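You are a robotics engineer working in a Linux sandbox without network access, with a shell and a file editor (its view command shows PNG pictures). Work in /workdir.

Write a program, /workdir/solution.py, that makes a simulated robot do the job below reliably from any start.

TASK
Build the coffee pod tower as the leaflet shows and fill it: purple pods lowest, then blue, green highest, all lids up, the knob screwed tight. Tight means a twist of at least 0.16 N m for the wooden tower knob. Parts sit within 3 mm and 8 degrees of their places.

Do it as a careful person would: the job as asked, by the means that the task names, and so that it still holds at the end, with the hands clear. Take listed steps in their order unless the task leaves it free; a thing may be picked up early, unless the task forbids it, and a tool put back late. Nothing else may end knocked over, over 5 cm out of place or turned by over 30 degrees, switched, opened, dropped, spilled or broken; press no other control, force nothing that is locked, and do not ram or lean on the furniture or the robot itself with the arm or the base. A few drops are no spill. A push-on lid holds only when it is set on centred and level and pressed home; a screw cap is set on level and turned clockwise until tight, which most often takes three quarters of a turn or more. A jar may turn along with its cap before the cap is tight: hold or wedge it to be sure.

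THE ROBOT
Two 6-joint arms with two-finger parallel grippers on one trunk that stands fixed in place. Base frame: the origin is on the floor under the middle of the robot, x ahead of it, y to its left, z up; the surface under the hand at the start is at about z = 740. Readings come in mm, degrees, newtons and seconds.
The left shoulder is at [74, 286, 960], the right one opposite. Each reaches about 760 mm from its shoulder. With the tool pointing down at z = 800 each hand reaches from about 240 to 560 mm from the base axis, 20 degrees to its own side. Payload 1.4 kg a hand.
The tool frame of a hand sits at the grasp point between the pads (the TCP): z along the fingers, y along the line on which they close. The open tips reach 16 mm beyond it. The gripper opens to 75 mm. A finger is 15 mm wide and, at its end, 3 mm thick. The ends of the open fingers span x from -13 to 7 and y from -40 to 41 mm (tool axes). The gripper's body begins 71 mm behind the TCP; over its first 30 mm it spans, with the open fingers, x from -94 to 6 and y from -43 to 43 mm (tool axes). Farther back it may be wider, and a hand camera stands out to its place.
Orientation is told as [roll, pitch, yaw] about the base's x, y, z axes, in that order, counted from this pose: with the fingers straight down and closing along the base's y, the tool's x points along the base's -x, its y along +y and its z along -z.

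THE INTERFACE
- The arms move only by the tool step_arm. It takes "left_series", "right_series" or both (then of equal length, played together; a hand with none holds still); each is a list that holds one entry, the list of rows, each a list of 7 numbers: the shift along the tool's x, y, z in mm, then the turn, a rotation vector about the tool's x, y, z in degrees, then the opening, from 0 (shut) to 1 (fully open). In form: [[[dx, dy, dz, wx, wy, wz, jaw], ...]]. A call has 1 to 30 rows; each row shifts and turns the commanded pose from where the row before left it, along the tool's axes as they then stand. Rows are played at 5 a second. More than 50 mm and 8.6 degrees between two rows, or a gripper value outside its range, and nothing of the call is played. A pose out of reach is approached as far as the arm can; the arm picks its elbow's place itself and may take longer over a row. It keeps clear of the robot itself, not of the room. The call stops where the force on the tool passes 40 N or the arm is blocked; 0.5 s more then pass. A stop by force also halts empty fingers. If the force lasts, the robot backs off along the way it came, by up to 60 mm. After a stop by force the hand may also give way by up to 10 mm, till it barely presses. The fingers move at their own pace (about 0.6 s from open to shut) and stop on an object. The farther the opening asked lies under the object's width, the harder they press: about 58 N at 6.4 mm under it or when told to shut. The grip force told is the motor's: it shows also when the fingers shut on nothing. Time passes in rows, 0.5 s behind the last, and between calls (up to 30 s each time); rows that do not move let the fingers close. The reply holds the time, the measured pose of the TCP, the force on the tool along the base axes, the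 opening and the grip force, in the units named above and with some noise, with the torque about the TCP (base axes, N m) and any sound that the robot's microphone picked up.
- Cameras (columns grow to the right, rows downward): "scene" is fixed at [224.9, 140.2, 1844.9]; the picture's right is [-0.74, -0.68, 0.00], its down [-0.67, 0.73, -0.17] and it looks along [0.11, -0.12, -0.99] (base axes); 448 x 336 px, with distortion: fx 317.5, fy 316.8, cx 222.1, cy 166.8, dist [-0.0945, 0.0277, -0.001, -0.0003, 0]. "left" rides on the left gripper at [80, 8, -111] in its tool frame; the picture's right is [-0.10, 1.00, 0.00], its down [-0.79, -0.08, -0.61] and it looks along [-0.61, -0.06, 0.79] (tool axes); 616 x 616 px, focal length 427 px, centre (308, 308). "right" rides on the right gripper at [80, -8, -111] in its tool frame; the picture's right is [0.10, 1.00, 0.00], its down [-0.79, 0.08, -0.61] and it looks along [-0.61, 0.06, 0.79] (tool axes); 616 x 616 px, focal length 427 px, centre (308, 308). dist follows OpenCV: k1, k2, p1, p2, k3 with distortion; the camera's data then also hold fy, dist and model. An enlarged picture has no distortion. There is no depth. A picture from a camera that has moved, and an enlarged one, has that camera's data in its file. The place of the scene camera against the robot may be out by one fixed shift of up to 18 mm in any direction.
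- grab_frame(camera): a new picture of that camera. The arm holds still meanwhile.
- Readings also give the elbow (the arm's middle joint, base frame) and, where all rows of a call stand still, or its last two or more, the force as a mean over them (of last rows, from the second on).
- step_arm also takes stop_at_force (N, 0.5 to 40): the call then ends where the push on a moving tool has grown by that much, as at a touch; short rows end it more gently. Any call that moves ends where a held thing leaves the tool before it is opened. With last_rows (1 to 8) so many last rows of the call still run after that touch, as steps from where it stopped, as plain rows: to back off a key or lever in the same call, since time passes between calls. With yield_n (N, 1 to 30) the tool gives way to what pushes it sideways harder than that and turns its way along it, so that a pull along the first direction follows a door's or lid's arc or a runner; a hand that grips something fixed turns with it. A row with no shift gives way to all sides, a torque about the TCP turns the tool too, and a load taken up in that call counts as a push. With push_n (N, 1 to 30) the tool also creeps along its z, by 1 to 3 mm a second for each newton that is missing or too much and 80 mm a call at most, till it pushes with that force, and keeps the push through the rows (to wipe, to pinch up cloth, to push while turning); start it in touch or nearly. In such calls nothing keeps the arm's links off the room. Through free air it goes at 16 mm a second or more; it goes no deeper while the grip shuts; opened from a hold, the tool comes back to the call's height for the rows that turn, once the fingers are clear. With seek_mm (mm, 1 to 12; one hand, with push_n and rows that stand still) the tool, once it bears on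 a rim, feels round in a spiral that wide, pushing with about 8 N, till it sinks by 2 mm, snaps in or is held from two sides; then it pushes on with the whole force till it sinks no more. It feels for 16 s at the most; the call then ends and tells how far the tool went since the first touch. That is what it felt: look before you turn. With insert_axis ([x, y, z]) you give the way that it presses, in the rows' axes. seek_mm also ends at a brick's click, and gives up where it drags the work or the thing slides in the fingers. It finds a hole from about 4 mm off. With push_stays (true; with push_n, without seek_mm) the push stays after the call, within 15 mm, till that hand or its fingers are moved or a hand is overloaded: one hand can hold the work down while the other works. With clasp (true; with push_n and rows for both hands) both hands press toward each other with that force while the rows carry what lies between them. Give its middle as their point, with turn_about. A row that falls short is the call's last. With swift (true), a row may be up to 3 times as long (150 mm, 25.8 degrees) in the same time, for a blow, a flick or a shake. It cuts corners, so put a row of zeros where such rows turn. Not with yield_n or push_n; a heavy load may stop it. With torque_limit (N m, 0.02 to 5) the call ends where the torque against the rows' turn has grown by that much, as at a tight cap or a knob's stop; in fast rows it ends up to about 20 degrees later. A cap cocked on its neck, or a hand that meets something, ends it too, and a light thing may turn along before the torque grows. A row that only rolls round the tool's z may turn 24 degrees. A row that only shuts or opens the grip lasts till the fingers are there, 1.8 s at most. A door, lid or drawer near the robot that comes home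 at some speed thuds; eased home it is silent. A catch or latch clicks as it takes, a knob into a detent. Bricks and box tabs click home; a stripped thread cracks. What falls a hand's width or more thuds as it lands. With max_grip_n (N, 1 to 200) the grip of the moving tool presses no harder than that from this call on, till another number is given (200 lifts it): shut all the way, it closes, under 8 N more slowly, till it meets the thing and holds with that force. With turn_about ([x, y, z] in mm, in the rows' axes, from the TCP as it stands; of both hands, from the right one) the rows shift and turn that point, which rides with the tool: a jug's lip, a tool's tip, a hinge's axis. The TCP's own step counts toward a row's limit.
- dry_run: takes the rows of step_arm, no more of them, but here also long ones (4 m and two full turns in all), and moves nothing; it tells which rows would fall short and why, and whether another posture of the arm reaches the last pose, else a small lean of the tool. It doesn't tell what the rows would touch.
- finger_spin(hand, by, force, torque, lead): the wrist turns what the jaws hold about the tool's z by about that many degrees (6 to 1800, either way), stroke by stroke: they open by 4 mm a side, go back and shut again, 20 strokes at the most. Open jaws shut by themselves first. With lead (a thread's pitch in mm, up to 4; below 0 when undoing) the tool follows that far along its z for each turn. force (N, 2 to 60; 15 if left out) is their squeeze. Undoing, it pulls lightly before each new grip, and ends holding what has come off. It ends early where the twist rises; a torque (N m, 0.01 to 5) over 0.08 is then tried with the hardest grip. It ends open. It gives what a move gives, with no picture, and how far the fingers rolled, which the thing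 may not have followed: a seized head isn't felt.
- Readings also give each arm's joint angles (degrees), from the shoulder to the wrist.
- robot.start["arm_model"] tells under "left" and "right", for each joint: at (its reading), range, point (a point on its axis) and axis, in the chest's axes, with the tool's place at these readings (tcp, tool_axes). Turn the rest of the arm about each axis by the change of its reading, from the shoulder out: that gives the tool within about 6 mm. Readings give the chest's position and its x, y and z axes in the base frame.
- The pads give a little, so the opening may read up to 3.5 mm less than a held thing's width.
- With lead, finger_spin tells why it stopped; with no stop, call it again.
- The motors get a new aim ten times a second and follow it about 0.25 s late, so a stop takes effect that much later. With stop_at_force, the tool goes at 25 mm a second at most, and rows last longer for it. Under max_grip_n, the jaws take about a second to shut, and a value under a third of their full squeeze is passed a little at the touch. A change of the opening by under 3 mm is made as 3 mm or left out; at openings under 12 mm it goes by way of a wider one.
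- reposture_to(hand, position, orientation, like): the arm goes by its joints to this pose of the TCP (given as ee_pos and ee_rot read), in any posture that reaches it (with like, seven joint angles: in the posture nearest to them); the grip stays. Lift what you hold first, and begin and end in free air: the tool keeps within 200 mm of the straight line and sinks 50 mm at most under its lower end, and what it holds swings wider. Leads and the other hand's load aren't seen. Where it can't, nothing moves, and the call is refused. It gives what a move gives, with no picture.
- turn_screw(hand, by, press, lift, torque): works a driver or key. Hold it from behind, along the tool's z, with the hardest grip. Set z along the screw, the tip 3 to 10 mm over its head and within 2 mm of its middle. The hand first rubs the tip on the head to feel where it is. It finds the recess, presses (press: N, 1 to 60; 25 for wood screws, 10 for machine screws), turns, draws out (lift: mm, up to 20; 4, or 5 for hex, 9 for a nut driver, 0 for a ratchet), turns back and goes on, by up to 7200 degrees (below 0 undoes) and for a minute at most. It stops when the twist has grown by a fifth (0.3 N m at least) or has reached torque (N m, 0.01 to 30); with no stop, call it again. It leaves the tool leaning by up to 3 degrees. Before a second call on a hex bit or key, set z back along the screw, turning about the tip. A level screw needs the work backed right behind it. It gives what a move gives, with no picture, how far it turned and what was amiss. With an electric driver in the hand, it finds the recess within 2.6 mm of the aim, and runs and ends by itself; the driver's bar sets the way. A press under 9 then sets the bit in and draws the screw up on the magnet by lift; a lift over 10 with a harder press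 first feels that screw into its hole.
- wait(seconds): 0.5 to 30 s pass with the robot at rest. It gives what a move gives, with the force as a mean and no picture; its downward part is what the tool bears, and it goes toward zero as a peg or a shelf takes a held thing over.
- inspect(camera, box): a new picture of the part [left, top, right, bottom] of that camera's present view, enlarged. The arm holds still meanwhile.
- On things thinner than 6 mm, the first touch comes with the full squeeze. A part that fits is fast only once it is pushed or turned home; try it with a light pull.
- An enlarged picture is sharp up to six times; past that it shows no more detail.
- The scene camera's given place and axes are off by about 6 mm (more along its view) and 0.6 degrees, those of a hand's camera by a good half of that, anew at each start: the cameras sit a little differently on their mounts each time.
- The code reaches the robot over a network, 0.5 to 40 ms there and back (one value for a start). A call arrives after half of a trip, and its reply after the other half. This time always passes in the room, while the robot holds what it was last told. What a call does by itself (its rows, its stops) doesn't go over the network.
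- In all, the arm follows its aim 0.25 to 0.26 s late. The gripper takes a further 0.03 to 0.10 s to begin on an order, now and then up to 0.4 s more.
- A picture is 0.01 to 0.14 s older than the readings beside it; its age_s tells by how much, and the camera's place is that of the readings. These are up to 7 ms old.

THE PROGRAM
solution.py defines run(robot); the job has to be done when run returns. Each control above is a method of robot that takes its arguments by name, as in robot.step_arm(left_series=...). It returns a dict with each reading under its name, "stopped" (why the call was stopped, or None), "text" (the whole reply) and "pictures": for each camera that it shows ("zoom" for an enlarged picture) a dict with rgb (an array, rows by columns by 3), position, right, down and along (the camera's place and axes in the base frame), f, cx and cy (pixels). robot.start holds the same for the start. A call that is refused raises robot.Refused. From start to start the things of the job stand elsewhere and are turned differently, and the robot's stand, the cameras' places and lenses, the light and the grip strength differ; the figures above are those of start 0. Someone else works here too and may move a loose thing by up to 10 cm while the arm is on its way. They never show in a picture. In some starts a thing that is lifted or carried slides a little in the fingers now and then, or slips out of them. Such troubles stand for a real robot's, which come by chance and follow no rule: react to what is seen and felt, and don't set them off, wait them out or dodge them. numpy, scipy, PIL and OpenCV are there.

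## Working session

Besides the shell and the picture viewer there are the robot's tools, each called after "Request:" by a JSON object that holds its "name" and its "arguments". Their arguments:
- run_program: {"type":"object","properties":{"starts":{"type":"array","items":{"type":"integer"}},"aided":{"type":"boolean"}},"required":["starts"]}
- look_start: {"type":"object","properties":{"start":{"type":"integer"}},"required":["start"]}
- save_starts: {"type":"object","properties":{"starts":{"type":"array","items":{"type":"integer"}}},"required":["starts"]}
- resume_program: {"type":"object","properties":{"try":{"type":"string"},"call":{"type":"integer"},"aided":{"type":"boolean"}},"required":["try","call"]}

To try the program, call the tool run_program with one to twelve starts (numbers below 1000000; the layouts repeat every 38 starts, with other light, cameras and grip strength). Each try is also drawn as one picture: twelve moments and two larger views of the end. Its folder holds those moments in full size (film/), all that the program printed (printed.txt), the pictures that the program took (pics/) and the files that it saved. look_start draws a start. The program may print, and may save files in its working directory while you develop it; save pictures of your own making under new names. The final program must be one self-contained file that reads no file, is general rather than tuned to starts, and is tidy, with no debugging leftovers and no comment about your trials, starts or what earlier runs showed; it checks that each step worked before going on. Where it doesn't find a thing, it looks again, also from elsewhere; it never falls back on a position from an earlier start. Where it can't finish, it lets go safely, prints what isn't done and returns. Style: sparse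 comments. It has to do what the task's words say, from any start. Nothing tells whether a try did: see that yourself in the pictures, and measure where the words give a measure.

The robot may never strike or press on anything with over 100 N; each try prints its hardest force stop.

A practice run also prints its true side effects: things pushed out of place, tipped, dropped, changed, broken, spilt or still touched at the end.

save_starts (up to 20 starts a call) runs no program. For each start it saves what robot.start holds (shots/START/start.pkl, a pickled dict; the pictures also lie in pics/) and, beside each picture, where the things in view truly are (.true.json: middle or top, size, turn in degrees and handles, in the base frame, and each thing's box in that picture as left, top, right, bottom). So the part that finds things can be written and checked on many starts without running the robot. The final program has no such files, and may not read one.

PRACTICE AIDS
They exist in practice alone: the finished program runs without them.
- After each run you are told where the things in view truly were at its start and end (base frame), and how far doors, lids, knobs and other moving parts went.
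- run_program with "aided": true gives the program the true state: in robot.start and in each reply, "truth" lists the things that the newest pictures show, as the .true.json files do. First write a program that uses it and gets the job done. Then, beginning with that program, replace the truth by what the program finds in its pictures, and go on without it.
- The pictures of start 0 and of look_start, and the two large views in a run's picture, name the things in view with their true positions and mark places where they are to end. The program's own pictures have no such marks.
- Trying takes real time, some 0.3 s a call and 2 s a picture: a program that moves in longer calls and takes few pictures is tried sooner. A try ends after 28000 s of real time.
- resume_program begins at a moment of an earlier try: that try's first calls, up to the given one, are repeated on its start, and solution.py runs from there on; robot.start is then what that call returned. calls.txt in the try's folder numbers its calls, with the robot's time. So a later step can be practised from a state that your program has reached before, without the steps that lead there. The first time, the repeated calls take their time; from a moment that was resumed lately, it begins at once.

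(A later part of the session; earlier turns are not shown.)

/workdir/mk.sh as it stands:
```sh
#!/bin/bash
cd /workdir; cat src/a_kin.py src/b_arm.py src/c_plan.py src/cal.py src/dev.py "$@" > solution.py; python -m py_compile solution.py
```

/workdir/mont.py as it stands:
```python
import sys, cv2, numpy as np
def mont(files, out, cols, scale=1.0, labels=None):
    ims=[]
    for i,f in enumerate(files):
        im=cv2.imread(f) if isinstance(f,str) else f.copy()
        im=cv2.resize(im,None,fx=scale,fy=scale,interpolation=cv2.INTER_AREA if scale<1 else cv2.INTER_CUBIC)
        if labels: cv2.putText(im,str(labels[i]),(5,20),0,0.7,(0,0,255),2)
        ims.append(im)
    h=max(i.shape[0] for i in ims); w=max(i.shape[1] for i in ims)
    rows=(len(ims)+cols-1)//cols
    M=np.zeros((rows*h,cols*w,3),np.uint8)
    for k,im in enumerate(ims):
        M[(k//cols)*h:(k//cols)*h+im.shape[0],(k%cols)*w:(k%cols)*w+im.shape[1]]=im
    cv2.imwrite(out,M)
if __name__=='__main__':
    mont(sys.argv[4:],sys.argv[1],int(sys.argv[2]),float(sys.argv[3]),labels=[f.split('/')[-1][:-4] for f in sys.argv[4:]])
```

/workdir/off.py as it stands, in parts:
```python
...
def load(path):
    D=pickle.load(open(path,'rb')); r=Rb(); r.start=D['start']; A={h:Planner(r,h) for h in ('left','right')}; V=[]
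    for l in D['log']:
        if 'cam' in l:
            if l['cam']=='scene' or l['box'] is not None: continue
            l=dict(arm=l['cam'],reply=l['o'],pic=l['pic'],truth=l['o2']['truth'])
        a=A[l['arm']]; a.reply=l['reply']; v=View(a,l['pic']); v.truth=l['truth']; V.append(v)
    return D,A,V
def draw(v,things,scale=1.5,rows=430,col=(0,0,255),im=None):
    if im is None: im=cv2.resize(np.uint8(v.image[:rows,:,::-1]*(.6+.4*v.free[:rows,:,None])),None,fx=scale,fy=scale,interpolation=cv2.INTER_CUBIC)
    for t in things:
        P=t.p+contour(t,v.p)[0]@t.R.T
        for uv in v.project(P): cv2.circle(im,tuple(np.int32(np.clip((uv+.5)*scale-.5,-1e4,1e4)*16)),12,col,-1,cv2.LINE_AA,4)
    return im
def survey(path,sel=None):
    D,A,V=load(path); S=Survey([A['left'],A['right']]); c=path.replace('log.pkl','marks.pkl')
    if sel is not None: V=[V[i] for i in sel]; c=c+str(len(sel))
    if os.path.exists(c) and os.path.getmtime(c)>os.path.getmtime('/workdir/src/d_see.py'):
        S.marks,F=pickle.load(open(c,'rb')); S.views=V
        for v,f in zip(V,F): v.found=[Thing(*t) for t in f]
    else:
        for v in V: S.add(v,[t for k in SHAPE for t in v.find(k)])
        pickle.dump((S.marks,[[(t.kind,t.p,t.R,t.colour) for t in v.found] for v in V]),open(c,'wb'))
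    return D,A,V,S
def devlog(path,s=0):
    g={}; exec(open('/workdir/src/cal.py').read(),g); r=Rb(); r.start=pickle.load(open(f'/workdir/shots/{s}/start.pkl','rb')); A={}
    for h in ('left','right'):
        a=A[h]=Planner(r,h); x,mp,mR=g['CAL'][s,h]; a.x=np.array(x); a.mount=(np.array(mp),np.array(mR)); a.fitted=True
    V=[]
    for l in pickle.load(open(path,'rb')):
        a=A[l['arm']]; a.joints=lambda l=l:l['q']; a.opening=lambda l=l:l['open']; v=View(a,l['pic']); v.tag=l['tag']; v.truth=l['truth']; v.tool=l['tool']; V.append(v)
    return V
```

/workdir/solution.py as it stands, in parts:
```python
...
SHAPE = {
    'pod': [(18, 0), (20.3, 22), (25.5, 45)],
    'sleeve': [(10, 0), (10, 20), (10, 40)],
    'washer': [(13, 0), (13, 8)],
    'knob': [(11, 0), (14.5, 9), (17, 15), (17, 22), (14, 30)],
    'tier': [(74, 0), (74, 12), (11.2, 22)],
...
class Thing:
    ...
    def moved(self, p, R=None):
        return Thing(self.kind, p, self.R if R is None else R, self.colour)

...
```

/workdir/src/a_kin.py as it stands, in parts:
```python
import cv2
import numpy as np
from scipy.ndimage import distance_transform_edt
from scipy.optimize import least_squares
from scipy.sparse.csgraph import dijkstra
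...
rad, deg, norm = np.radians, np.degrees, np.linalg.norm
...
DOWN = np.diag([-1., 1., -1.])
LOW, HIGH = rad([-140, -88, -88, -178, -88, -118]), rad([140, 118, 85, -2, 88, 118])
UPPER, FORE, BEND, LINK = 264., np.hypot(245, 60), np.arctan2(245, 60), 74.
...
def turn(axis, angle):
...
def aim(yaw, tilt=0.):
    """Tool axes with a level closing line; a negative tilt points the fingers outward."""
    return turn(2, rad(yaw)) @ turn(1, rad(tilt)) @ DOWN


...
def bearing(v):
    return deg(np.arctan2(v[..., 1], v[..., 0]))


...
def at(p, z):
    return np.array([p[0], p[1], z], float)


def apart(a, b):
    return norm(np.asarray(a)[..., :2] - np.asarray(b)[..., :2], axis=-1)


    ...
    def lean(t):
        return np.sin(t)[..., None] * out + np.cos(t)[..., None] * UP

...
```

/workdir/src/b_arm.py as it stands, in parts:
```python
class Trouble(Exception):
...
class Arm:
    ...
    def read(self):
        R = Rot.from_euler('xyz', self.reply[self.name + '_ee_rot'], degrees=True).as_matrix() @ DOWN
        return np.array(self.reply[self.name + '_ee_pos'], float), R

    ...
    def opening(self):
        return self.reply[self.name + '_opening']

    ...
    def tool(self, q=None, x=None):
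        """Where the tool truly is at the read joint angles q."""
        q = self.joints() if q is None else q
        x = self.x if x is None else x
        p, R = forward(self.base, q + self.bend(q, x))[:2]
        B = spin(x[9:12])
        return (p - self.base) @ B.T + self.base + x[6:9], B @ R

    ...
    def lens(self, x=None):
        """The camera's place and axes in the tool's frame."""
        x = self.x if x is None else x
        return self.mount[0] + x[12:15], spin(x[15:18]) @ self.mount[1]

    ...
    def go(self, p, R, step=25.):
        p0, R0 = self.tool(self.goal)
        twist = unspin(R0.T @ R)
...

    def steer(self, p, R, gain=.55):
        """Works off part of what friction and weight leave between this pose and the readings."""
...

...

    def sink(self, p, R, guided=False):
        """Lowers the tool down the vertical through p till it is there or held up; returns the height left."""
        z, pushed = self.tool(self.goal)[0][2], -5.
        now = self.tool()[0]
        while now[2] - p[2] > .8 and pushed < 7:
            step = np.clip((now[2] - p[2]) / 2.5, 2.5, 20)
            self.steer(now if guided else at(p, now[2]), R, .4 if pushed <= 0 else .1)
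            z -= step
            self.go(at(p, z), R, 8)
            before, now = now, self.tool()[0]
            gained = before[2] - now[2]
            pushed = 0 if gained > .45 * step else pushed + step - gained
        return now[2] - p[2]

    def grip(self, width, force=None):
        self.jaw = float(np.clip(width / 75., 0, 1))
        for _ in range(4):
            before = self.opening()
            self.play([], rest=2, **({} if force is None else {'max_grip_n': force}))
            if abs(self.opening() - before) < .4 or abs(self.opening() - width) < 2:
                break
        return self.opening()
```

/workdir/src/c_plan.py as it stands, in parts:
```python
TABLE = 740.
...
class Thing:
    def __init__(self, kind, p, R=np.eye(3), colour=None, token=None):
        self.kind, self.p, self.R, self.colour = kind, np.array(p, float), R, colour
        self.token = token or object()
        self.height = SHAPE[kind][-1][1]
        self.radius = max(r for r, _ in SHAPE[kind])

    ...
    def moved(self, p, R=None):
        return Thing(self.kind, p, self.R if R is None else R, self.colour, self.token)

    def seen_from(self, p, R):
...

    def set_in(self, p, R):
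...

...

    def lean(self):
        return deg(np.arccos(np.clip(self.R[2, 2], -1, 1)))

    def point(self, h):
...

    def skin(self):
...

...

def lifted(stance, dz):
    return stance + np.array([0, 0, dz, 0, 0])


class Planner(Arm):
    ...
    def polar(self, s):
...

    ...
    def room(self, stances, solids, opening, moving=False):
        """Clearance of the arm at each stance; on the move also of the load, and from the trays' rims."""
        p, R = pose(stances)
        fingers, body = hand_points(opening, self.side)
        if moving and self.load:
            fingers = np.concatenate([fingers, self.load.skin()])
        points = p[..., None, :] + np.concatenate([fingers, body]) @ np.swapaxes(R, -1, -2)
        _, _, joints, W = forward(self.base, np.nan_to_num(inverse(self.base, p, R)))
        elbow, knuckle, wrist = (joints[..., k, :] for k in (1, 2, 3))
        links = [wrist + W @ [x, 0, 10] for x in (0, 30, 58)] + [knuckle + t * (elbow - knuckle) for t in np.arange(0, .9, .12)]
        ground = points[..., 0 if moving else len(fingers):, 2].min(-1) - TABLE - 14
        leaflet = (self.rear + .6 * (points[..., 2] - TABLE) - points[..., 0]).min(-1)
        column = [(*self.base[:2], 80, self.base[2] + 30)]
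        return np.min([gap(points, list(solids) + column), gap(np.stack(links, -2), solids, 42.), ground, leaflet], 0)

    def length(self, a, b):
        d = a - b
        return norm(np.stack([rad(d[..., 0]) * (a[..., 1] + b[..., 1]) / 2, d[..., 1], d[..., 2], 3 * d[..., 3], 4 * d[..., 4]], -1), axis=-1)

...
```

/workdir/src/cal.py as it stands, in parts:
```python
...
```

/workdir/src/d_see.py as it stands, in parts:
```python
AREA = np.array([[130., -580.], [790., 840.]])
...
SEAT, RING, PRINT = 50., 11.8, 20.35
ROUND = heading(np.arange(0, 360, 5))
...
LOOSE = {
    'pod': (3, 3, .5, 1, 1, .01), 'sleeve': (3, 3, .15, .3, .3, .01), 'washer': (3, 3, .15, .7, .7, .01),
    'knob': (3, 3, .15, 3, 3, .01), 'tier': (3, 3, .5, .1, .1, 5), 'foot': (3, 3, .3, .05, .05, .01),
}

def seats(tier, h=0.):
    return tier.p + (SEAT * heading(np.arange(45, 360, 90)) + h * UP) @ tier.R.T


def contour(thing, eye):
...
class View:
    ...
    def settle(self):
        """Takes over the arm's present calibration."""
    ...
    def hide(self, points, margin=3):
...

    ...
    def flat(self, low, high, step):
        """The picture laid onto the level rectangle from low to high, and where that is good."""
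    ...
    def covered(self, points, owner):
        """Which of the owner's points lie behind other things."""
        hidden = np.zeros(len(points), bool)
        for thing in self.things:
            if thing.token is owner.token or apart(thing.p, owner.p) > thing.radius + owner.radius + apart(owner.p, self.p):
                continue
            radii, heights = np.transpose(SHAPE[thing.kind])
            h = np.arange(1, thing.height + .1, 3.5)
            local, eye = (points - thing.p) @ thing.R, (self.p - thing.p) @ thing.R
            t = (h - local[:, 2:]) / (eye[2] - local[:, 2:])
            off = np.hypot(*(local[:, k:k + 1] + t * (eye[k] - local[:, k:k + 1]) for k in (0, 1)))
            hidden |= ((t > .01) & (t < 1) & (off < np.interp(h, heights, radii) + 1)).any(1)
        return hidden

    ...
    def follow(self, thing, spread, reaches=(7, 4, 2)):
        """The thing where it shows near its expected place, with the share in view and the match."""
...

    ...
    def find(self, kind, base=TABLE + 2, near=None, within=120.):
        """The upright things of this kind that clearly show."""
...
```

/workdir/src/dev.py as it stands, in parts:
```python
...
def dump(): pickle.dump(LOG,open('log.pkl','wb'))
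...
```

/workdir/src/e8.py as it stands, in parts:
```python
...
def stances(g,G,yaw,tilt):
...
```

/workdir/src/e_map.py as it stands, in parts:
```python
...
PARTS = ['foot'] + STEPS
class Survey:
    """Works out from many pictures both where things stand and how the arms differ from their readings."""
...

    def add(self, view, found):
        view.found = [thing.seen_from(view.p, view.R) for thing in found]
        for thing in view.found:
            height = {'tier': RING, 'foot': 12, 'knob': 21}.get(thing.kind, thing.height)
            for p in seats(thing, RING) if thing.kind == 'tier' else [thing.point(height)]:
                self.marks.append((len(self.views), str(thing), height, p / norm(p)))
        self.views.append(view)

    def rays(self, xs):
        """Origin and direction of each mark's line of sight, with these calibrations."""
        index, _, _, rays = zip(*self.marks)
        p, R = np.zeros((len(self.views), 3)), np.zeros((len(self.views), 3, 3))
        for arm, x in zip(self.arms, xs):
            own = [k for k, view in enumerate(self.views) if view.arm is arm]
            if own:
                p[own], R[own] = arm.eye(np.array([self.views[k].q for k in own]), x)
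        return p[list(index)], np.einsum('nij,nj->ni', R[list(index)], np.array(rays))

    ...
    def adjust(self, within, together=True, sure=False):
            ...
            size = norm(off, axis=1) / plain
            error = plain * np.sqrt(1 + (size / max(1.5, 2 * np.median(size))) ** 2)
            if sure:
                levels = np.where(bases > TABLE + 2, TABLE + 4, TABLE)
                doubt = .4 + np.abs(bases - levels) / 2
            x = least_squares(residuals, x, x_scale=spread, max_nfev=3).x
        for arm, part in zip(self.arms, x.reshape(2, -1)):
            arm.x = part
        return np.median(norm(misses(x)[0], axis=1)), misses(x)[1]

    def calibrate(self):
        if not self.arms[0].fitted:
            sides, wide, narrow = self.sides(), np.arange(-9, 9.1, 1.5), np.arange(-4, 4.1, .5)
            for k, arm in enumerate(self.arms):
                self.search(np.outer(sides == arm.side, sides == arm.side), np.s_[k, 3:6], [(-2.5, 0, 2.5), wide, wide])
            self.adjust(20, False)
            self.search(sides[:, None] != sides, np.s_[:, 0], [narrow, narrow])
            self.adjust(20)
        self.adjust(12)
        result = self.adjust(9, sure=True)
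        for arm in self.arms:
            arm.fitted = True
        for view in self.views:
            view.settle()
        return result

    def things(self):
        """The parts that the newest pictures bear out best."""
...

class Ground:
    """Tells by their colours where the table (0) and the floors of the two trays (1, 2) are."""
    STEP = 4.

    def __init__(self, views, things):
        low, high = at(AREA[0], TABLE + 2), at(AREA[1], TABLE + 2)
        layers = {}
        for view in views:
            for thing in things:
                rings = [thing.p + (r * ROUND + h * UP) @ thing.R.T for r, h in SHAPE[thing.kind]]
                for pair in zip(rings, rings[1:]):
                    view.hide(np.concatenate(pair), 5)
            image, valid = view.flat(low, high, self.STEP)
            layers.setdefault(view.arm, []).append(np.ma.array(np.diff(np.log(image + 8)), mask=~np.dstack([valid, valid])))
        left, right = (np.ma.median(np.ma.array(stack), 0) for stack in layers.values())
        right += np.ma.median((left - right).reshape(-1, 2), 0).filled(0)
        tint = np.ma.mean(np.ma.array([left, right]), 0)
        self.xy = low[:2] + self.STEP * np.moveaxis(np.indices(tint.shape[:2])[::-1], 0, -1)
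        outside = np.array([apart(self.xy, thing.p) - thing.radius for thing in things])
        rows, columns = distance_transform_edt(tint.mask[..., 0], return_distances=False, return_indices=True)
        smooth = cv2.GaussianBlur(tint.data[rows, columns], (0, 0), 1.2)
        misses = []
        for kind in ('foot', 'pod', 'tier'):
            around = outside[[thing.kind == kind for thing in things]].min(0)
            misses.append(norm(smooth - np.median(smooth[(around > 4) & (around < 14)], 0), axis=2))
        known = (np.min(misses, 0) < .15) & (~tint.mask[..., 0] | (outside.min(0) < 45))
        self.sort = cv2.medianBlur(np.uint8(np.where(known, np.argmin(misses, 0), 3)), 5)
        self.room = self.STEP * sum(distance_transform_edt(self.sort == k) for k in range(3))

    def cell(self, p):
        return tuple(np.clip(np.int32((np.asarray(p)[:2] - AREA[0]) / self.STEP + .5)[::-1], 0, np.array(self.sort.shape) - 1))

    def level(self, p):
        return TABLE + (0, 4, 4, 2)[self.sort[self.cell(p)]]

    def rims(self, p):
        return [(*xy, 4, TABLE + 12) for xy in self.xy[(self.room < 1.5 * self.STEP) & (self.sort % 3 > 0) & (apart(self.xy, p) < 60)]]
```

View /workdir/view/m.png

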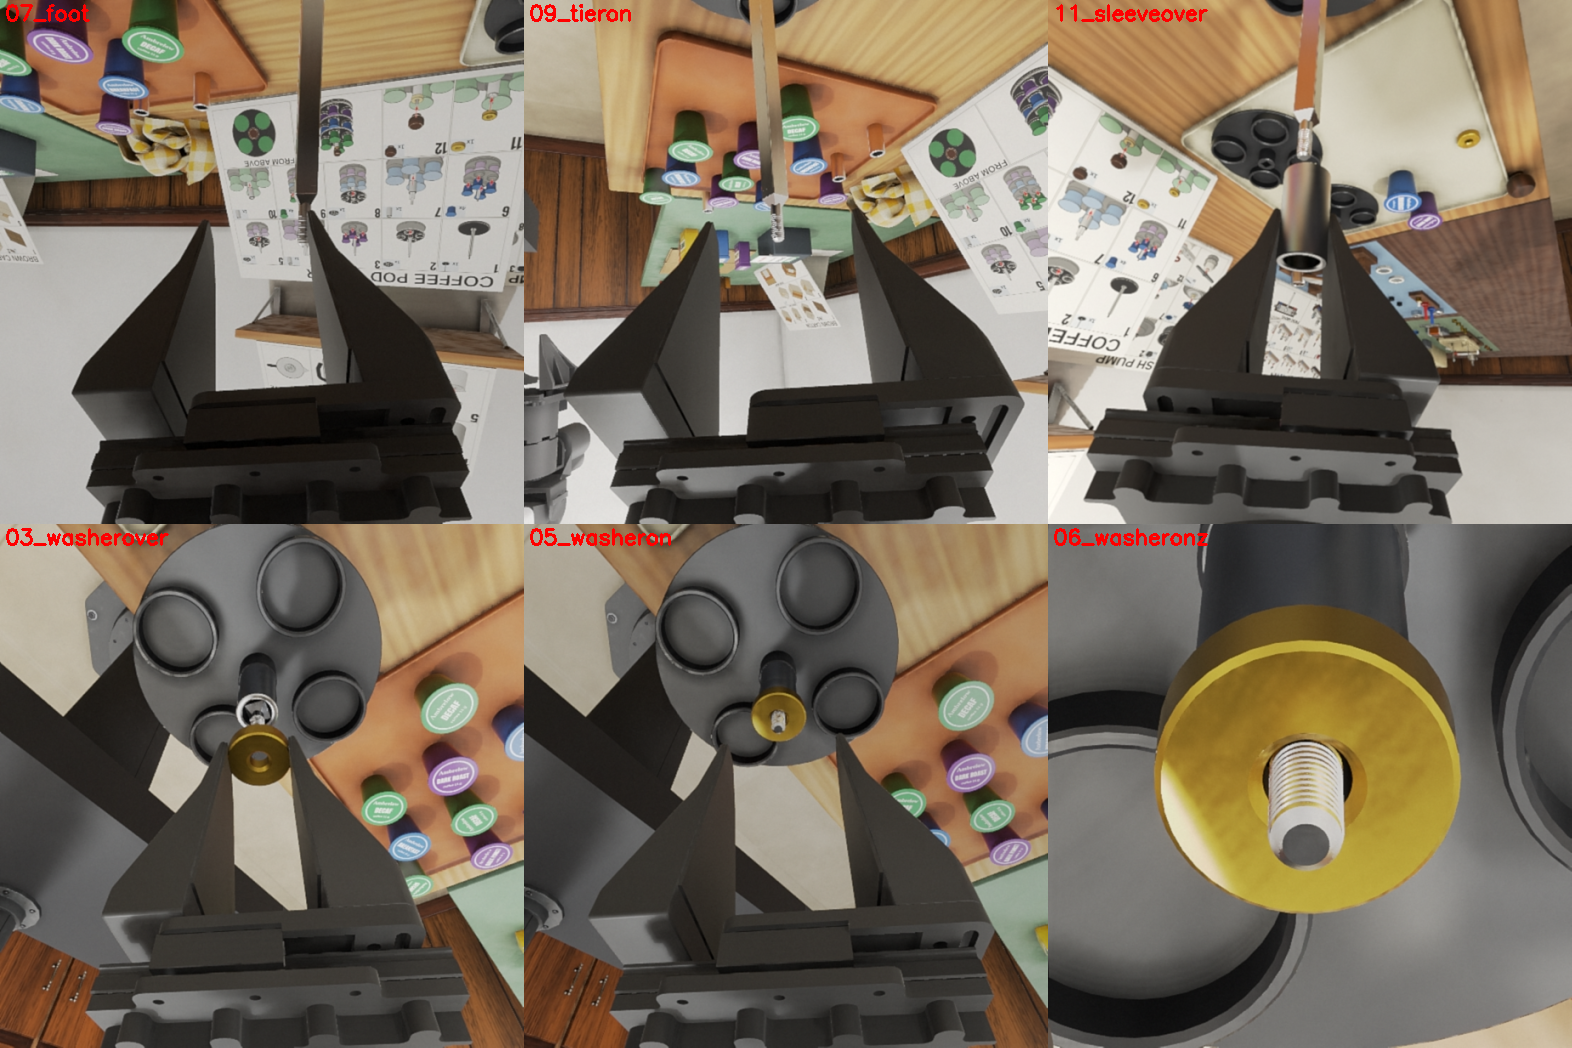

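```bash
cd /workdir && python - <<'E'
import re
def sub(f,a,b,n=1):
    s=open(f).read(); assert a in s,(f,a); open(f,'w').write(s.replace(a,b) if n==0 else s.replace(a,b,n))
sub('src/a_kin.py','import cv2\n','from collections import Counter, namedtuple\n\nimport cv2\n')
sub('src/a_kin.py','from scipy.ndimage import distance_transform_edt\n','')
sub('src/a_kin.py','[-140, -88, -88,','[-140, -88, -60,')
f='src/c_plan.py'
sub(f,', colour=None, token=None',', colour=None')
sub(f,"        self.token = token or object()\n","")
sub(f,", self.colour, self.token)",", self.colour)")
sub(f,"    def lean(self):","    def same(self, other):\n        return self.kind == other.kind and norm(self.p - other.p) < max(.7 * self.radius, 14)\n\n    def lean(self):")
sub(f,"- TABLE - 14","- TABLE - (38 if moving else 14)")
sub(f,"of the load, and from the trays' rims","of the load, and from low things that may have been moved")
sub(f,"def lifted(stance, dz):",'''def stances(p, point, yaw, tilt):
    """Stances that bring this point of the tool to p."""
    yaw, tilt = np.broadcast_arrays(np.array(yaw, float), np.array(tilt, float))
    tcp = p - (aim(yaw, tilt) @ np.array(point, float)[..., None])[..., 0]
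    return np.concatenate([tcp, yaw[..., None], tilt[..., None]], -1)


def lifted(stance, dz):''')
sub(f,"    def length(self, a, b):",'''    def rate(self, options, solids, opening, rise, extra=0.):
        """Cost and index of the best of these stances from which the hand can go straight up by rise."""
        cost = np.full(len(options), np.inf)
        reach = np.minimum(self.reach(options), self.reach(lifted(options, rise)))
        good = reach > 4
        if good.any():
            room = np.min([self.room(lifted(options[good], dz), solids, opening) for dz in np.linspace(0, rise, 3)], 0)
            cost[good] = np.where(room > 3, 20 / np.clip(room, 3, 20), np.inf) + 15 / np.minimum(reach[good], 25)
            cost += extra + np.square(self.polar(options)[:, 3] / 90) + np.abs(options[:, 4] + 10) / 60
        return cost.min(), cost.argmin()

    def viewpoint(self, p, solids, twist=0., tilt=0., distance=190.):
        """A free stance from which the camera sees p, as near as may be to the wishes."""
        twists, tilts, distances = (part.ravel() for part in np.meshgrid(np.arange(-120, 121, 15), np.arange(-40, 21, 10), (170, 200, 240, 290, 350, 420)))
        points = self.lens()[0] + distances[:, None] * [-.34, 0, .94]
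        options = stances(p, points, bearing(p - self.base) + twists, tilts)
        order = np.argsort(np.abs(twists - twist) / 30 + np.abs(tilts - tilt) / 10 + np.abs(distances - distance) / 40)
        options = options[order][self.reach(options[order]) > 6]
        for k in range(0, len(options), 25):
            for stance in options[k:k + 25][self.room(options[k:k + 25], solids, self.opening(), True) > 22]:
                return stance
        raise Trouble('no place to look from')

    def length(self, a, b):''')
sub('src/d_see.py','thing.token is owner.token or','thing.same(owner) or')
s=open('src/b_arm.py').read()
a=s.index('    def sink('); b=s.index('    def grip(')
s=s[:a]+'''    def sink(self, p, R, longest=20., guided=False):
        """Lowers the tool down the vertical through p till it is there or held up; returns the height left."""
        z, pushed = self.tool(self.goal)[0][2], -5.
        now = self.tool()[0]
        while now[2] - p[2] > .8 and pushed < 7:
            step = np.clip((now[2] - p[2]) / 2.5, 2.5, longest)
            self.steer(now if guided else at(p, now[2]), R, .5 if pushed <= 0 else .1)
            z -= step
            self.go(at(p, z), R, 8)
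            before, now = now, self.tool()[0]
            gained = before[2] - now[2]
            pushed = 0 if gained > .45 * step else pushed + step - gained
        if pushed > 0:
            self.go(at(p, z + pushed), R)
        return now[2] - p[2]

'''+s[b:]
open('src/b_arm.py','w').write(s)
s=open('src/e_map.py').read()
s=s.replace("        return np.median(norm(misses(x)[0], axis=1)), misses(x)[1]\n","")
s=s.replace("result = self.adjust(9, sure=True)","self.adjust(9, sure=True)").replace("        return result\n","")
s=s[:s.index('class Ground')]+'''class Ground:
    """Finds the two square trays by their colours."""
    STEP, HALF, RIM = 4., 173., 8.

    def __init__(self, views, things):
        low, high = at(AREA[0], TABLE + 2), at(AREA[1], TABLE + 2)
        layers = {}
        for view in views:
            image, valid = view.flat(low, high, self.STEP)
            layers.setdefault(view.arm, []).append(np.ma.array(np.diff(np.log(image + 8)), mask=~np.dstack([valid, valid])))
        left, right = (np.ma.median(np.ma.array(stack), 0) for stack in layers.values())
        right += np.ma.median((left - right).reshape(-1, 2), 0).filled(0)
        tint = np.ma.mean(np.ma.array([left, right]), 0)
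        self.points = low + self.STEP * np.stack([*np.indices(tint.shape[:2])[::-1], np.zeros(tint.shape[:2])], -1)
        outside = np.array([apart(self.points, thing.p) - thing.radius for thing in things])
        misses = []
        for kind in ('pod', 'tier', 'foot'):
            around = outside[[thing.kind == kind for thing in things]].min(0)
            misses.append(norm(tint.data - np.ma.median(tint[(around > 4) & (around < 14)], 0).data, axis=2))
        known = ~tint.mask[..., 0] & (outside.min(0) > 2)
        sort = np.where(np.min(misses, 0) < .15, np.argmin(misses, 0), 2)
        self.trays = [self.square(np.float32(known * ((sort == k) - .4)), np.median([thing.p for thing in things if thing.kind == kind], 0))
                      for k, kind in enumerate(('pod', 'tier'))]
        self.front, self.back = (np.min([p[0] for p, _ in self.trays]) + d for d in (-self.HALF, self.HALF))

    def square(self, member, near):
        offsets = self.STEP * np.moveaxis(np.indices((111, 111))[::-1] - 55, 0, -1)
        turns = turn(2, rad(np.arange(-8, 8.1)))[:, :2, :2]
        scores = []
        for R in turns:
            out = np.abs(offsets @ R).max(-1) - self.HALF
            scores.append(cv2.filter2D(member, -1, -np.tanh(out / 3) * np.exp(-(out / 25) ** 2)) * (apart(self.points, near) < 150))
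        k, row, column = np.unravel_index(np.argmax(scores), np.shape(scores))
        return self.points[row, column, :2], turns[k]

    def outside(self, p):
        """How far p lies outside the nearer tray."""
        return np.min([np.abs((p[..., :2] - middle) @ R).max(-1) for middle, R in self.trays], 0) - self.HALF

    def level(self, p):
        return TABLE + 4 * (self.outside(p) < 0)

    def rim(self, p):
        return np.abs(self.outside(p) + self.RIM / 2) - self.RIM / 2

    def room(self, p):
        """Radius of the level ground round p, on a tray or between the two."""
        (right, _), (left, _) = self.trays
        between = np.min([p[..., 0] - self.front + 20, self.back - p[..., 0], p[..., 1] - right[1], left[1] - p[..., 1]], 0)
        return np.where(self.outside(p) < 0, self.rim(p), np.minimum(self.rim(p), between))
'''
open('src/e_map.py','w').write(s)
E
cat > t.py <<'E'
from off import *
for s in sys.argv[1:]:
    D,A,V,S=survey(f'runs/015_start{s}/log.pkl'); S.calibrate(); T=S.things(); t0=time.time(); G=Ground(V,T)
    print(s,len(T),Counter(PARTS)-Counter(map(str,T)),[(p,bearing(R[:,0]).round()) for p,R in G.trays],time.time()-t0)
    for v in V:
        v.things=[]
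    if s=='1': 
        ims=[draw(v,[t.set_in(v.p,v.R) for t in v.found],1) for v in V[:10]]; mont(ims,'view/m.png',4,.75)
E
export OMP_NUM_THREADS=1; (python t.py 1 2 3 > o0.txt 2>&1 & python t.py 4 5 6 > o7.txt 2>&1; wait); cat o0.txt o7.txt
```

```text
1 20 Counter({'tier': 1}) [(array([ 470., -168.]), np.float64(1.0)), (array([454., 376.]), np.float64(-2.0))] 1.3221533298492432
2 21 Counter() [(array([482., -84.]), np.float64(-1.0)), (array([502., 456.]), np.float64(-3.0))] 1.2191352844238281
3 20 Counter({'knob': 1}) [(array([ 394., -232.]), np.float64(3.0)), (array([510., 328.]), np.float64(0.0))] 1.2436585426330566
4 21 Counter() [(array([ 426., -224.]), np.float64(-1.0)), (array([434., 328.]), np.float64(0.0))] 1.3176395893096924
5 21 Counter() [(array([ 486., -244.]), np.float64(1.0)), (array([482., 328.]), np.float64(0.0))] 1.459362506866455
6 20 Counter({'tier': 1}) [(array([466., -60.]), np.float64(0.0)), (array([474., 484.]), np.float64(1.0))] 1.174994707107544
```

View /workdir/view/m.png

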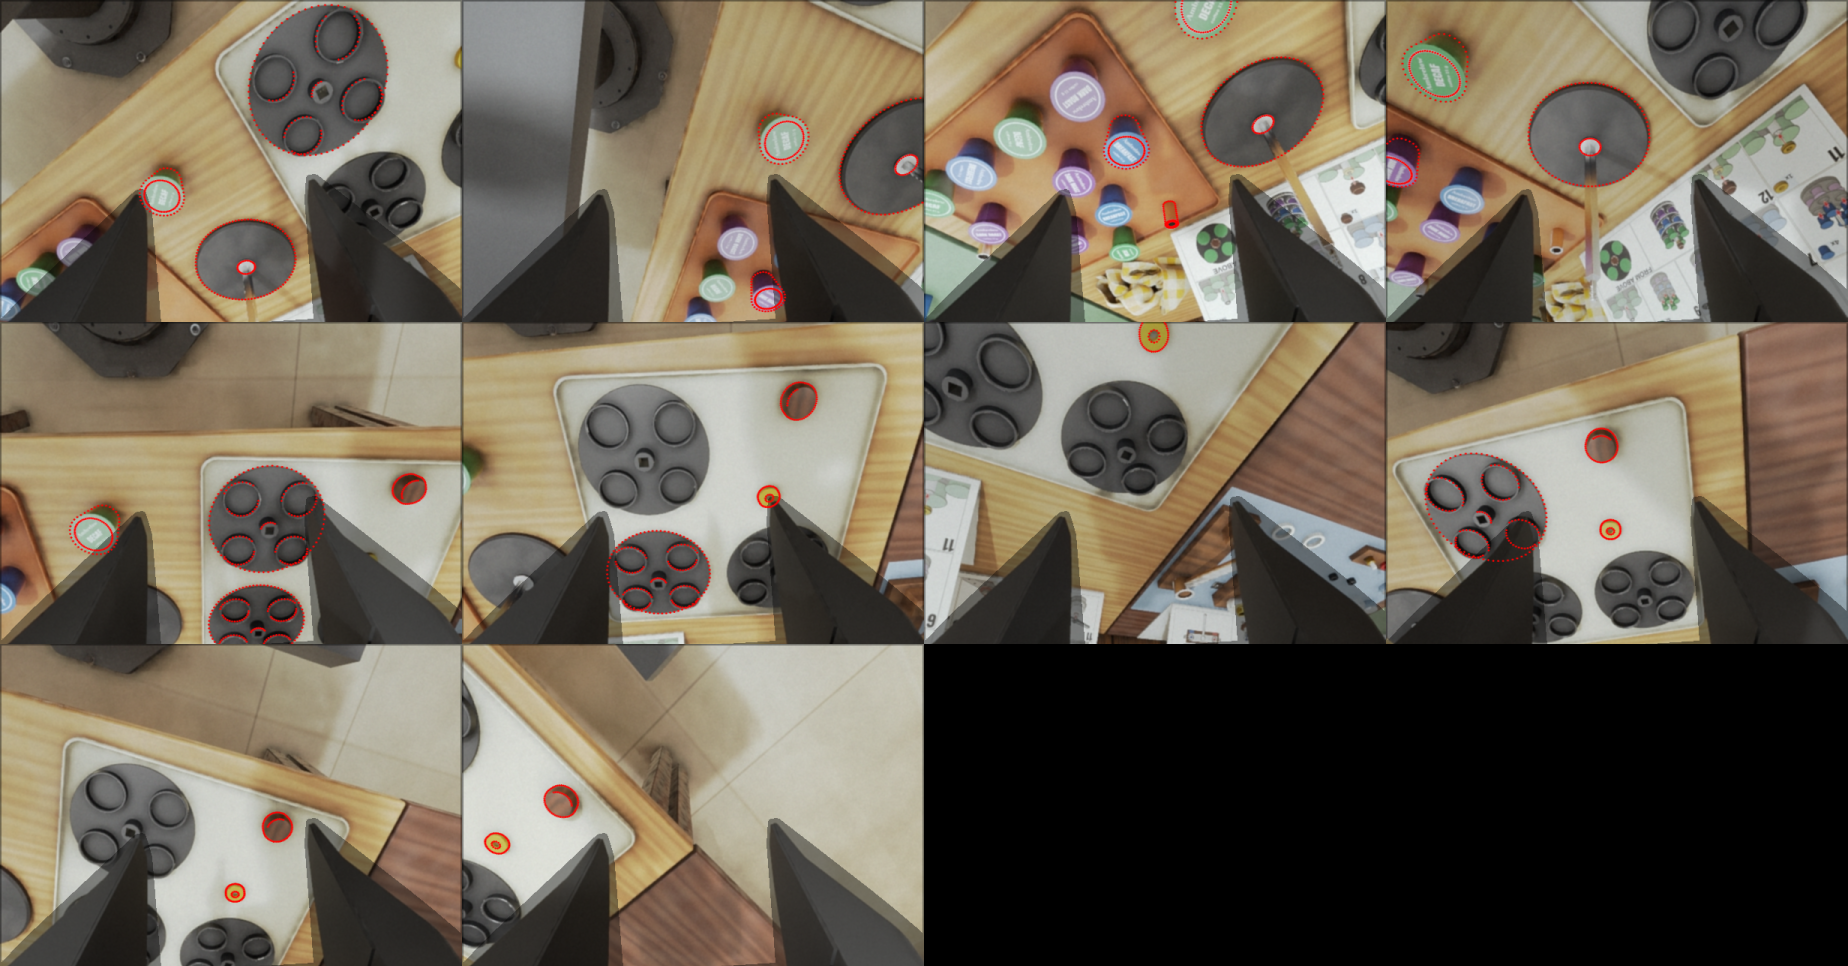

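```bash
cd /workdir && python - <<'E'
def sub(f,a,b,n=1):
    s=open(f).read(); assert a in s,(f,a); open(f,'w').write(s.replace(a,b) if n==0 else s.replace(a,b,n))
f='src/e_map.py'
sub(f,"""            image, valid = view.flat(low, high, self.STEP)
""","""            for thing in things:
                view.hide(thing.skin() if thing.kind != 'foot' else thing.p + thing.radius * ROUND, 5)
            image, valid = view.flat(low, high, self.STEP)
            view.settle()
""")
sub(f,"known = ~tint.mask[..., 0] & (outside.min(0) > 2)\n        sort = np.where(np.min(misses, 0) < .15, np.argmin(misses, 0), 2)","sort = np.where(np.min(misses, 0) < .15, np.argmin(misses, 0), 2)\n        known = ~tint.mask[..., 0]")
s=open(f).read()
a=s.index('    def add('); b=s.index('    def rays(')
s=s[:a]+'''    def add(self, view):
        """Notes what shows in the view; view.things tells what is expected."""
        found = [thing for kind in SHAPE for thing in view.find(kind)]
        for thing in view.things:
            if not any(thing.same(other) for other in found):
                fitted, seen, share = view.follow(thing, CLOSE[thing.kind])
                if seen > .5 and share > .66:
                    found.append(fitted)
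        view.found = [thing.seen_from(view.p, view.R) for thing in found]
        for thing in view.found:
            height = {'tier': RING, 'foot': 12, 'knob': 21}.get(thing.kind, thing.height)
            for p in seats(thing, RING) if thing.kind == 'tier' else [thing.point(height)]:
                self.marks.append((len(self.views), str(thing), height, p / norm(p)))
        self.views.append(view)

    def review(self):
        """Goes through all the pictures again with the present calibration."""
        views, self.views, self.marks = self.views, [], []
        for view in views:
            self.add(view)

'''+s[b:]
open(f,'w').write(s)
sub('src/d_see.py',"""}


def seats""","""}
CLOSE = {kind: (4, 4, 1.2) + spread[3:] for kind, spread in LOOSE.items()}


def seats""")
s=open('off.py').read()
a=s.index('def survey'); b=s.index('def devlog')
s=s[:a]+'''def survey(path):
    D,A,V=load(path); S=Survey([A['left'],A['right']])
    for v in V: S.add(v)
    return D,A,V,S
'''+s[b:]
open('off.py','w').write(s)
E
cat > t.py <<'E'
from off import *
for s in sys.argv[1:]:
    t0=time.time(); D,A,V,S=survey(f'runs/015_start{s}/log.pkl'); S.calibrate(); n=len(S.marks); x0=np.array([a.x for a in A.values()]); S.review(); S.calibrate(); T=S.things(); G=Ground(V,T)
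    print(s,n,len(S.marks),len(T),Counter(PARTS)-Counter(map(str,T)),[(p,bearing(R[:,0]).round()) for p,R in G.trays],time.time()-t0)
    print(np.array([a.x for a in A.values()])-x0)
    pickle.dump((G.__dict__,[(t.kind,t.p,t.R,t.colour) for t in T],[a.x for a in A.values()]),open(f'view/ground{s}.pkl','wb'))
E
export OMP_NUM_THREADS=1; (python t.py 1 2 3 > o0.txt 2>&1 & python t.py 4 5 6 > o7.txt 2>&1; wait); cat o0.txt o7.txt
```

```text
1 114 167 21 Counter() [(array([ 474., -172.]), np.float64(1.0)), (array([454., 372.]), np.float64(-2.0))] 51.88236355781555
[[-0.07  0.31  0.04 -0.12 -0.07 -0.16 -0.08 -0.59 -0.23  0.01 -0.05 -0.   -0.54  0.66 -1.27  0.08  0.05 -0.03  0.   -0.03 -0.09  0.2 ]
 [-0.1  -0.08  0.03  0.1  -0.03  0.01  0.08  0.59 -0.11 -0.03  0.24 -0.   -0.09 -0.37 -0.35 -0.08 -0.02  0.01 -0.01  0.    0.01 -0.01]]
2 158 196 20 Counter({'knob': 1}) [(array([490., -84.]), np.float64(-1.0)), (array([498., 452.]), np.float64(-3.0))] 58.137056827545166
[[-0.04  0.31 -0.32  0.23  0.02  0.04  0.03  0.24  0.56 -0.16  0.09  0.   -0.22 -0.29 -0.07 -0.03  0.12  0.01 -0.   -0.02 -0.02 -0.05]
 [ 0.05  0.07  0.06  0.   -0.01  0.04 -0.03 -0.24 -0.36  0.03  0.02  0.    0.3  -0.35 -0.46 -0.06 -0.06  0.01 -0.01 -0.   -0.02  0.07]]
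3 145 155 21 Counter() [(array([ 534., -224.]), np.float64(0.0)), (array([510., 328.]), np.float64(0.0))] 48.644084453582764
[[-0.04  0.21  0.04 -0.13 -0.02  0.03 -0.1  -0.25 -0.13  0.05 -0.14 -0.   -0.24  0.04 -0.8  -0.02  0.05 -0.   -0.02 -0.01 -0.04  0.05]
 [-0.11 -0.02 -0.01  0.07  0.01  0.02  0.1   0.25 -0.2  -0.01  0.01 -0.    0.38  0.26  0.1   0.02 -0.06 -0.01 -0.   -0.   -0.03  0.01]]
4 166 188 21 Counter() [(array([ 422., -216.]), np.float64(2.0)), (array([434., 328.]), np.float64(0.0))] 54.21852898597717
[[-0.02  0.28 -0.22  0.15  0.02  0.05 -0.02 -0.15  0.62  0.   -0.06 -0.    1.25 -0.16  0.13 -0.07 -0.1   0.01  0.   -0.02 -0.11  0.07]
 [-0.02  0.02  0.05 -0.01  0.01 -0.01  0.02  0.15 -0.25  0.02  0.03 -0.    0.35  0.39 -0.34  0.06 -0.05 -0.02 -0.01 -0.   -0.02  0.06]]
5 157 161 21 Counter() [(array([ 486., -224.]), np.float64(1.0)), (array([482., 328.]), np.float64(0.0))] 50.979658126831055
[[-0.05  0.18 -0.17  0.07  0.01 -0.01 -0.07  0.18  0.25 -0.03 -0.03 -0.   -0.1   0.16  0.06  0.03  0.   -0.01  0.   -0.   -0.02  0.  ]
 [-0.06 -0.16  0.04  0.02 -0.01  0.    0.07 -0.18 -0.16 -0.07  0.11 -0.   -0.08  0.25 -0.4   0.01  0.02 -0.01 -0.01  0.    0.02  0.02]]
6 134 155 21 Counter() [(array([474., -60.]), np.float64(0.0)), (array([474., 484.]), np.float64(1.0))] 50.572779417037964
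[[ 0.03  0.02 -0.07  0.04  0.   -0.07  0.06 -0.2   0.25 -0.04  0.08  0.    0.07  0.83  0.35  0.1  -0.01 -0.03  0.01 -0.01 -0.02  0.02]
 [ 0.06  0.03 -0.13  0.07 -0.05 -0.05 -0.06  0.2   0.2  -0.    0.03  0.   -0.01 -0.5   0.22 -0.04  0.04  0.02  0.    0.    0.04 -0.04]]
```

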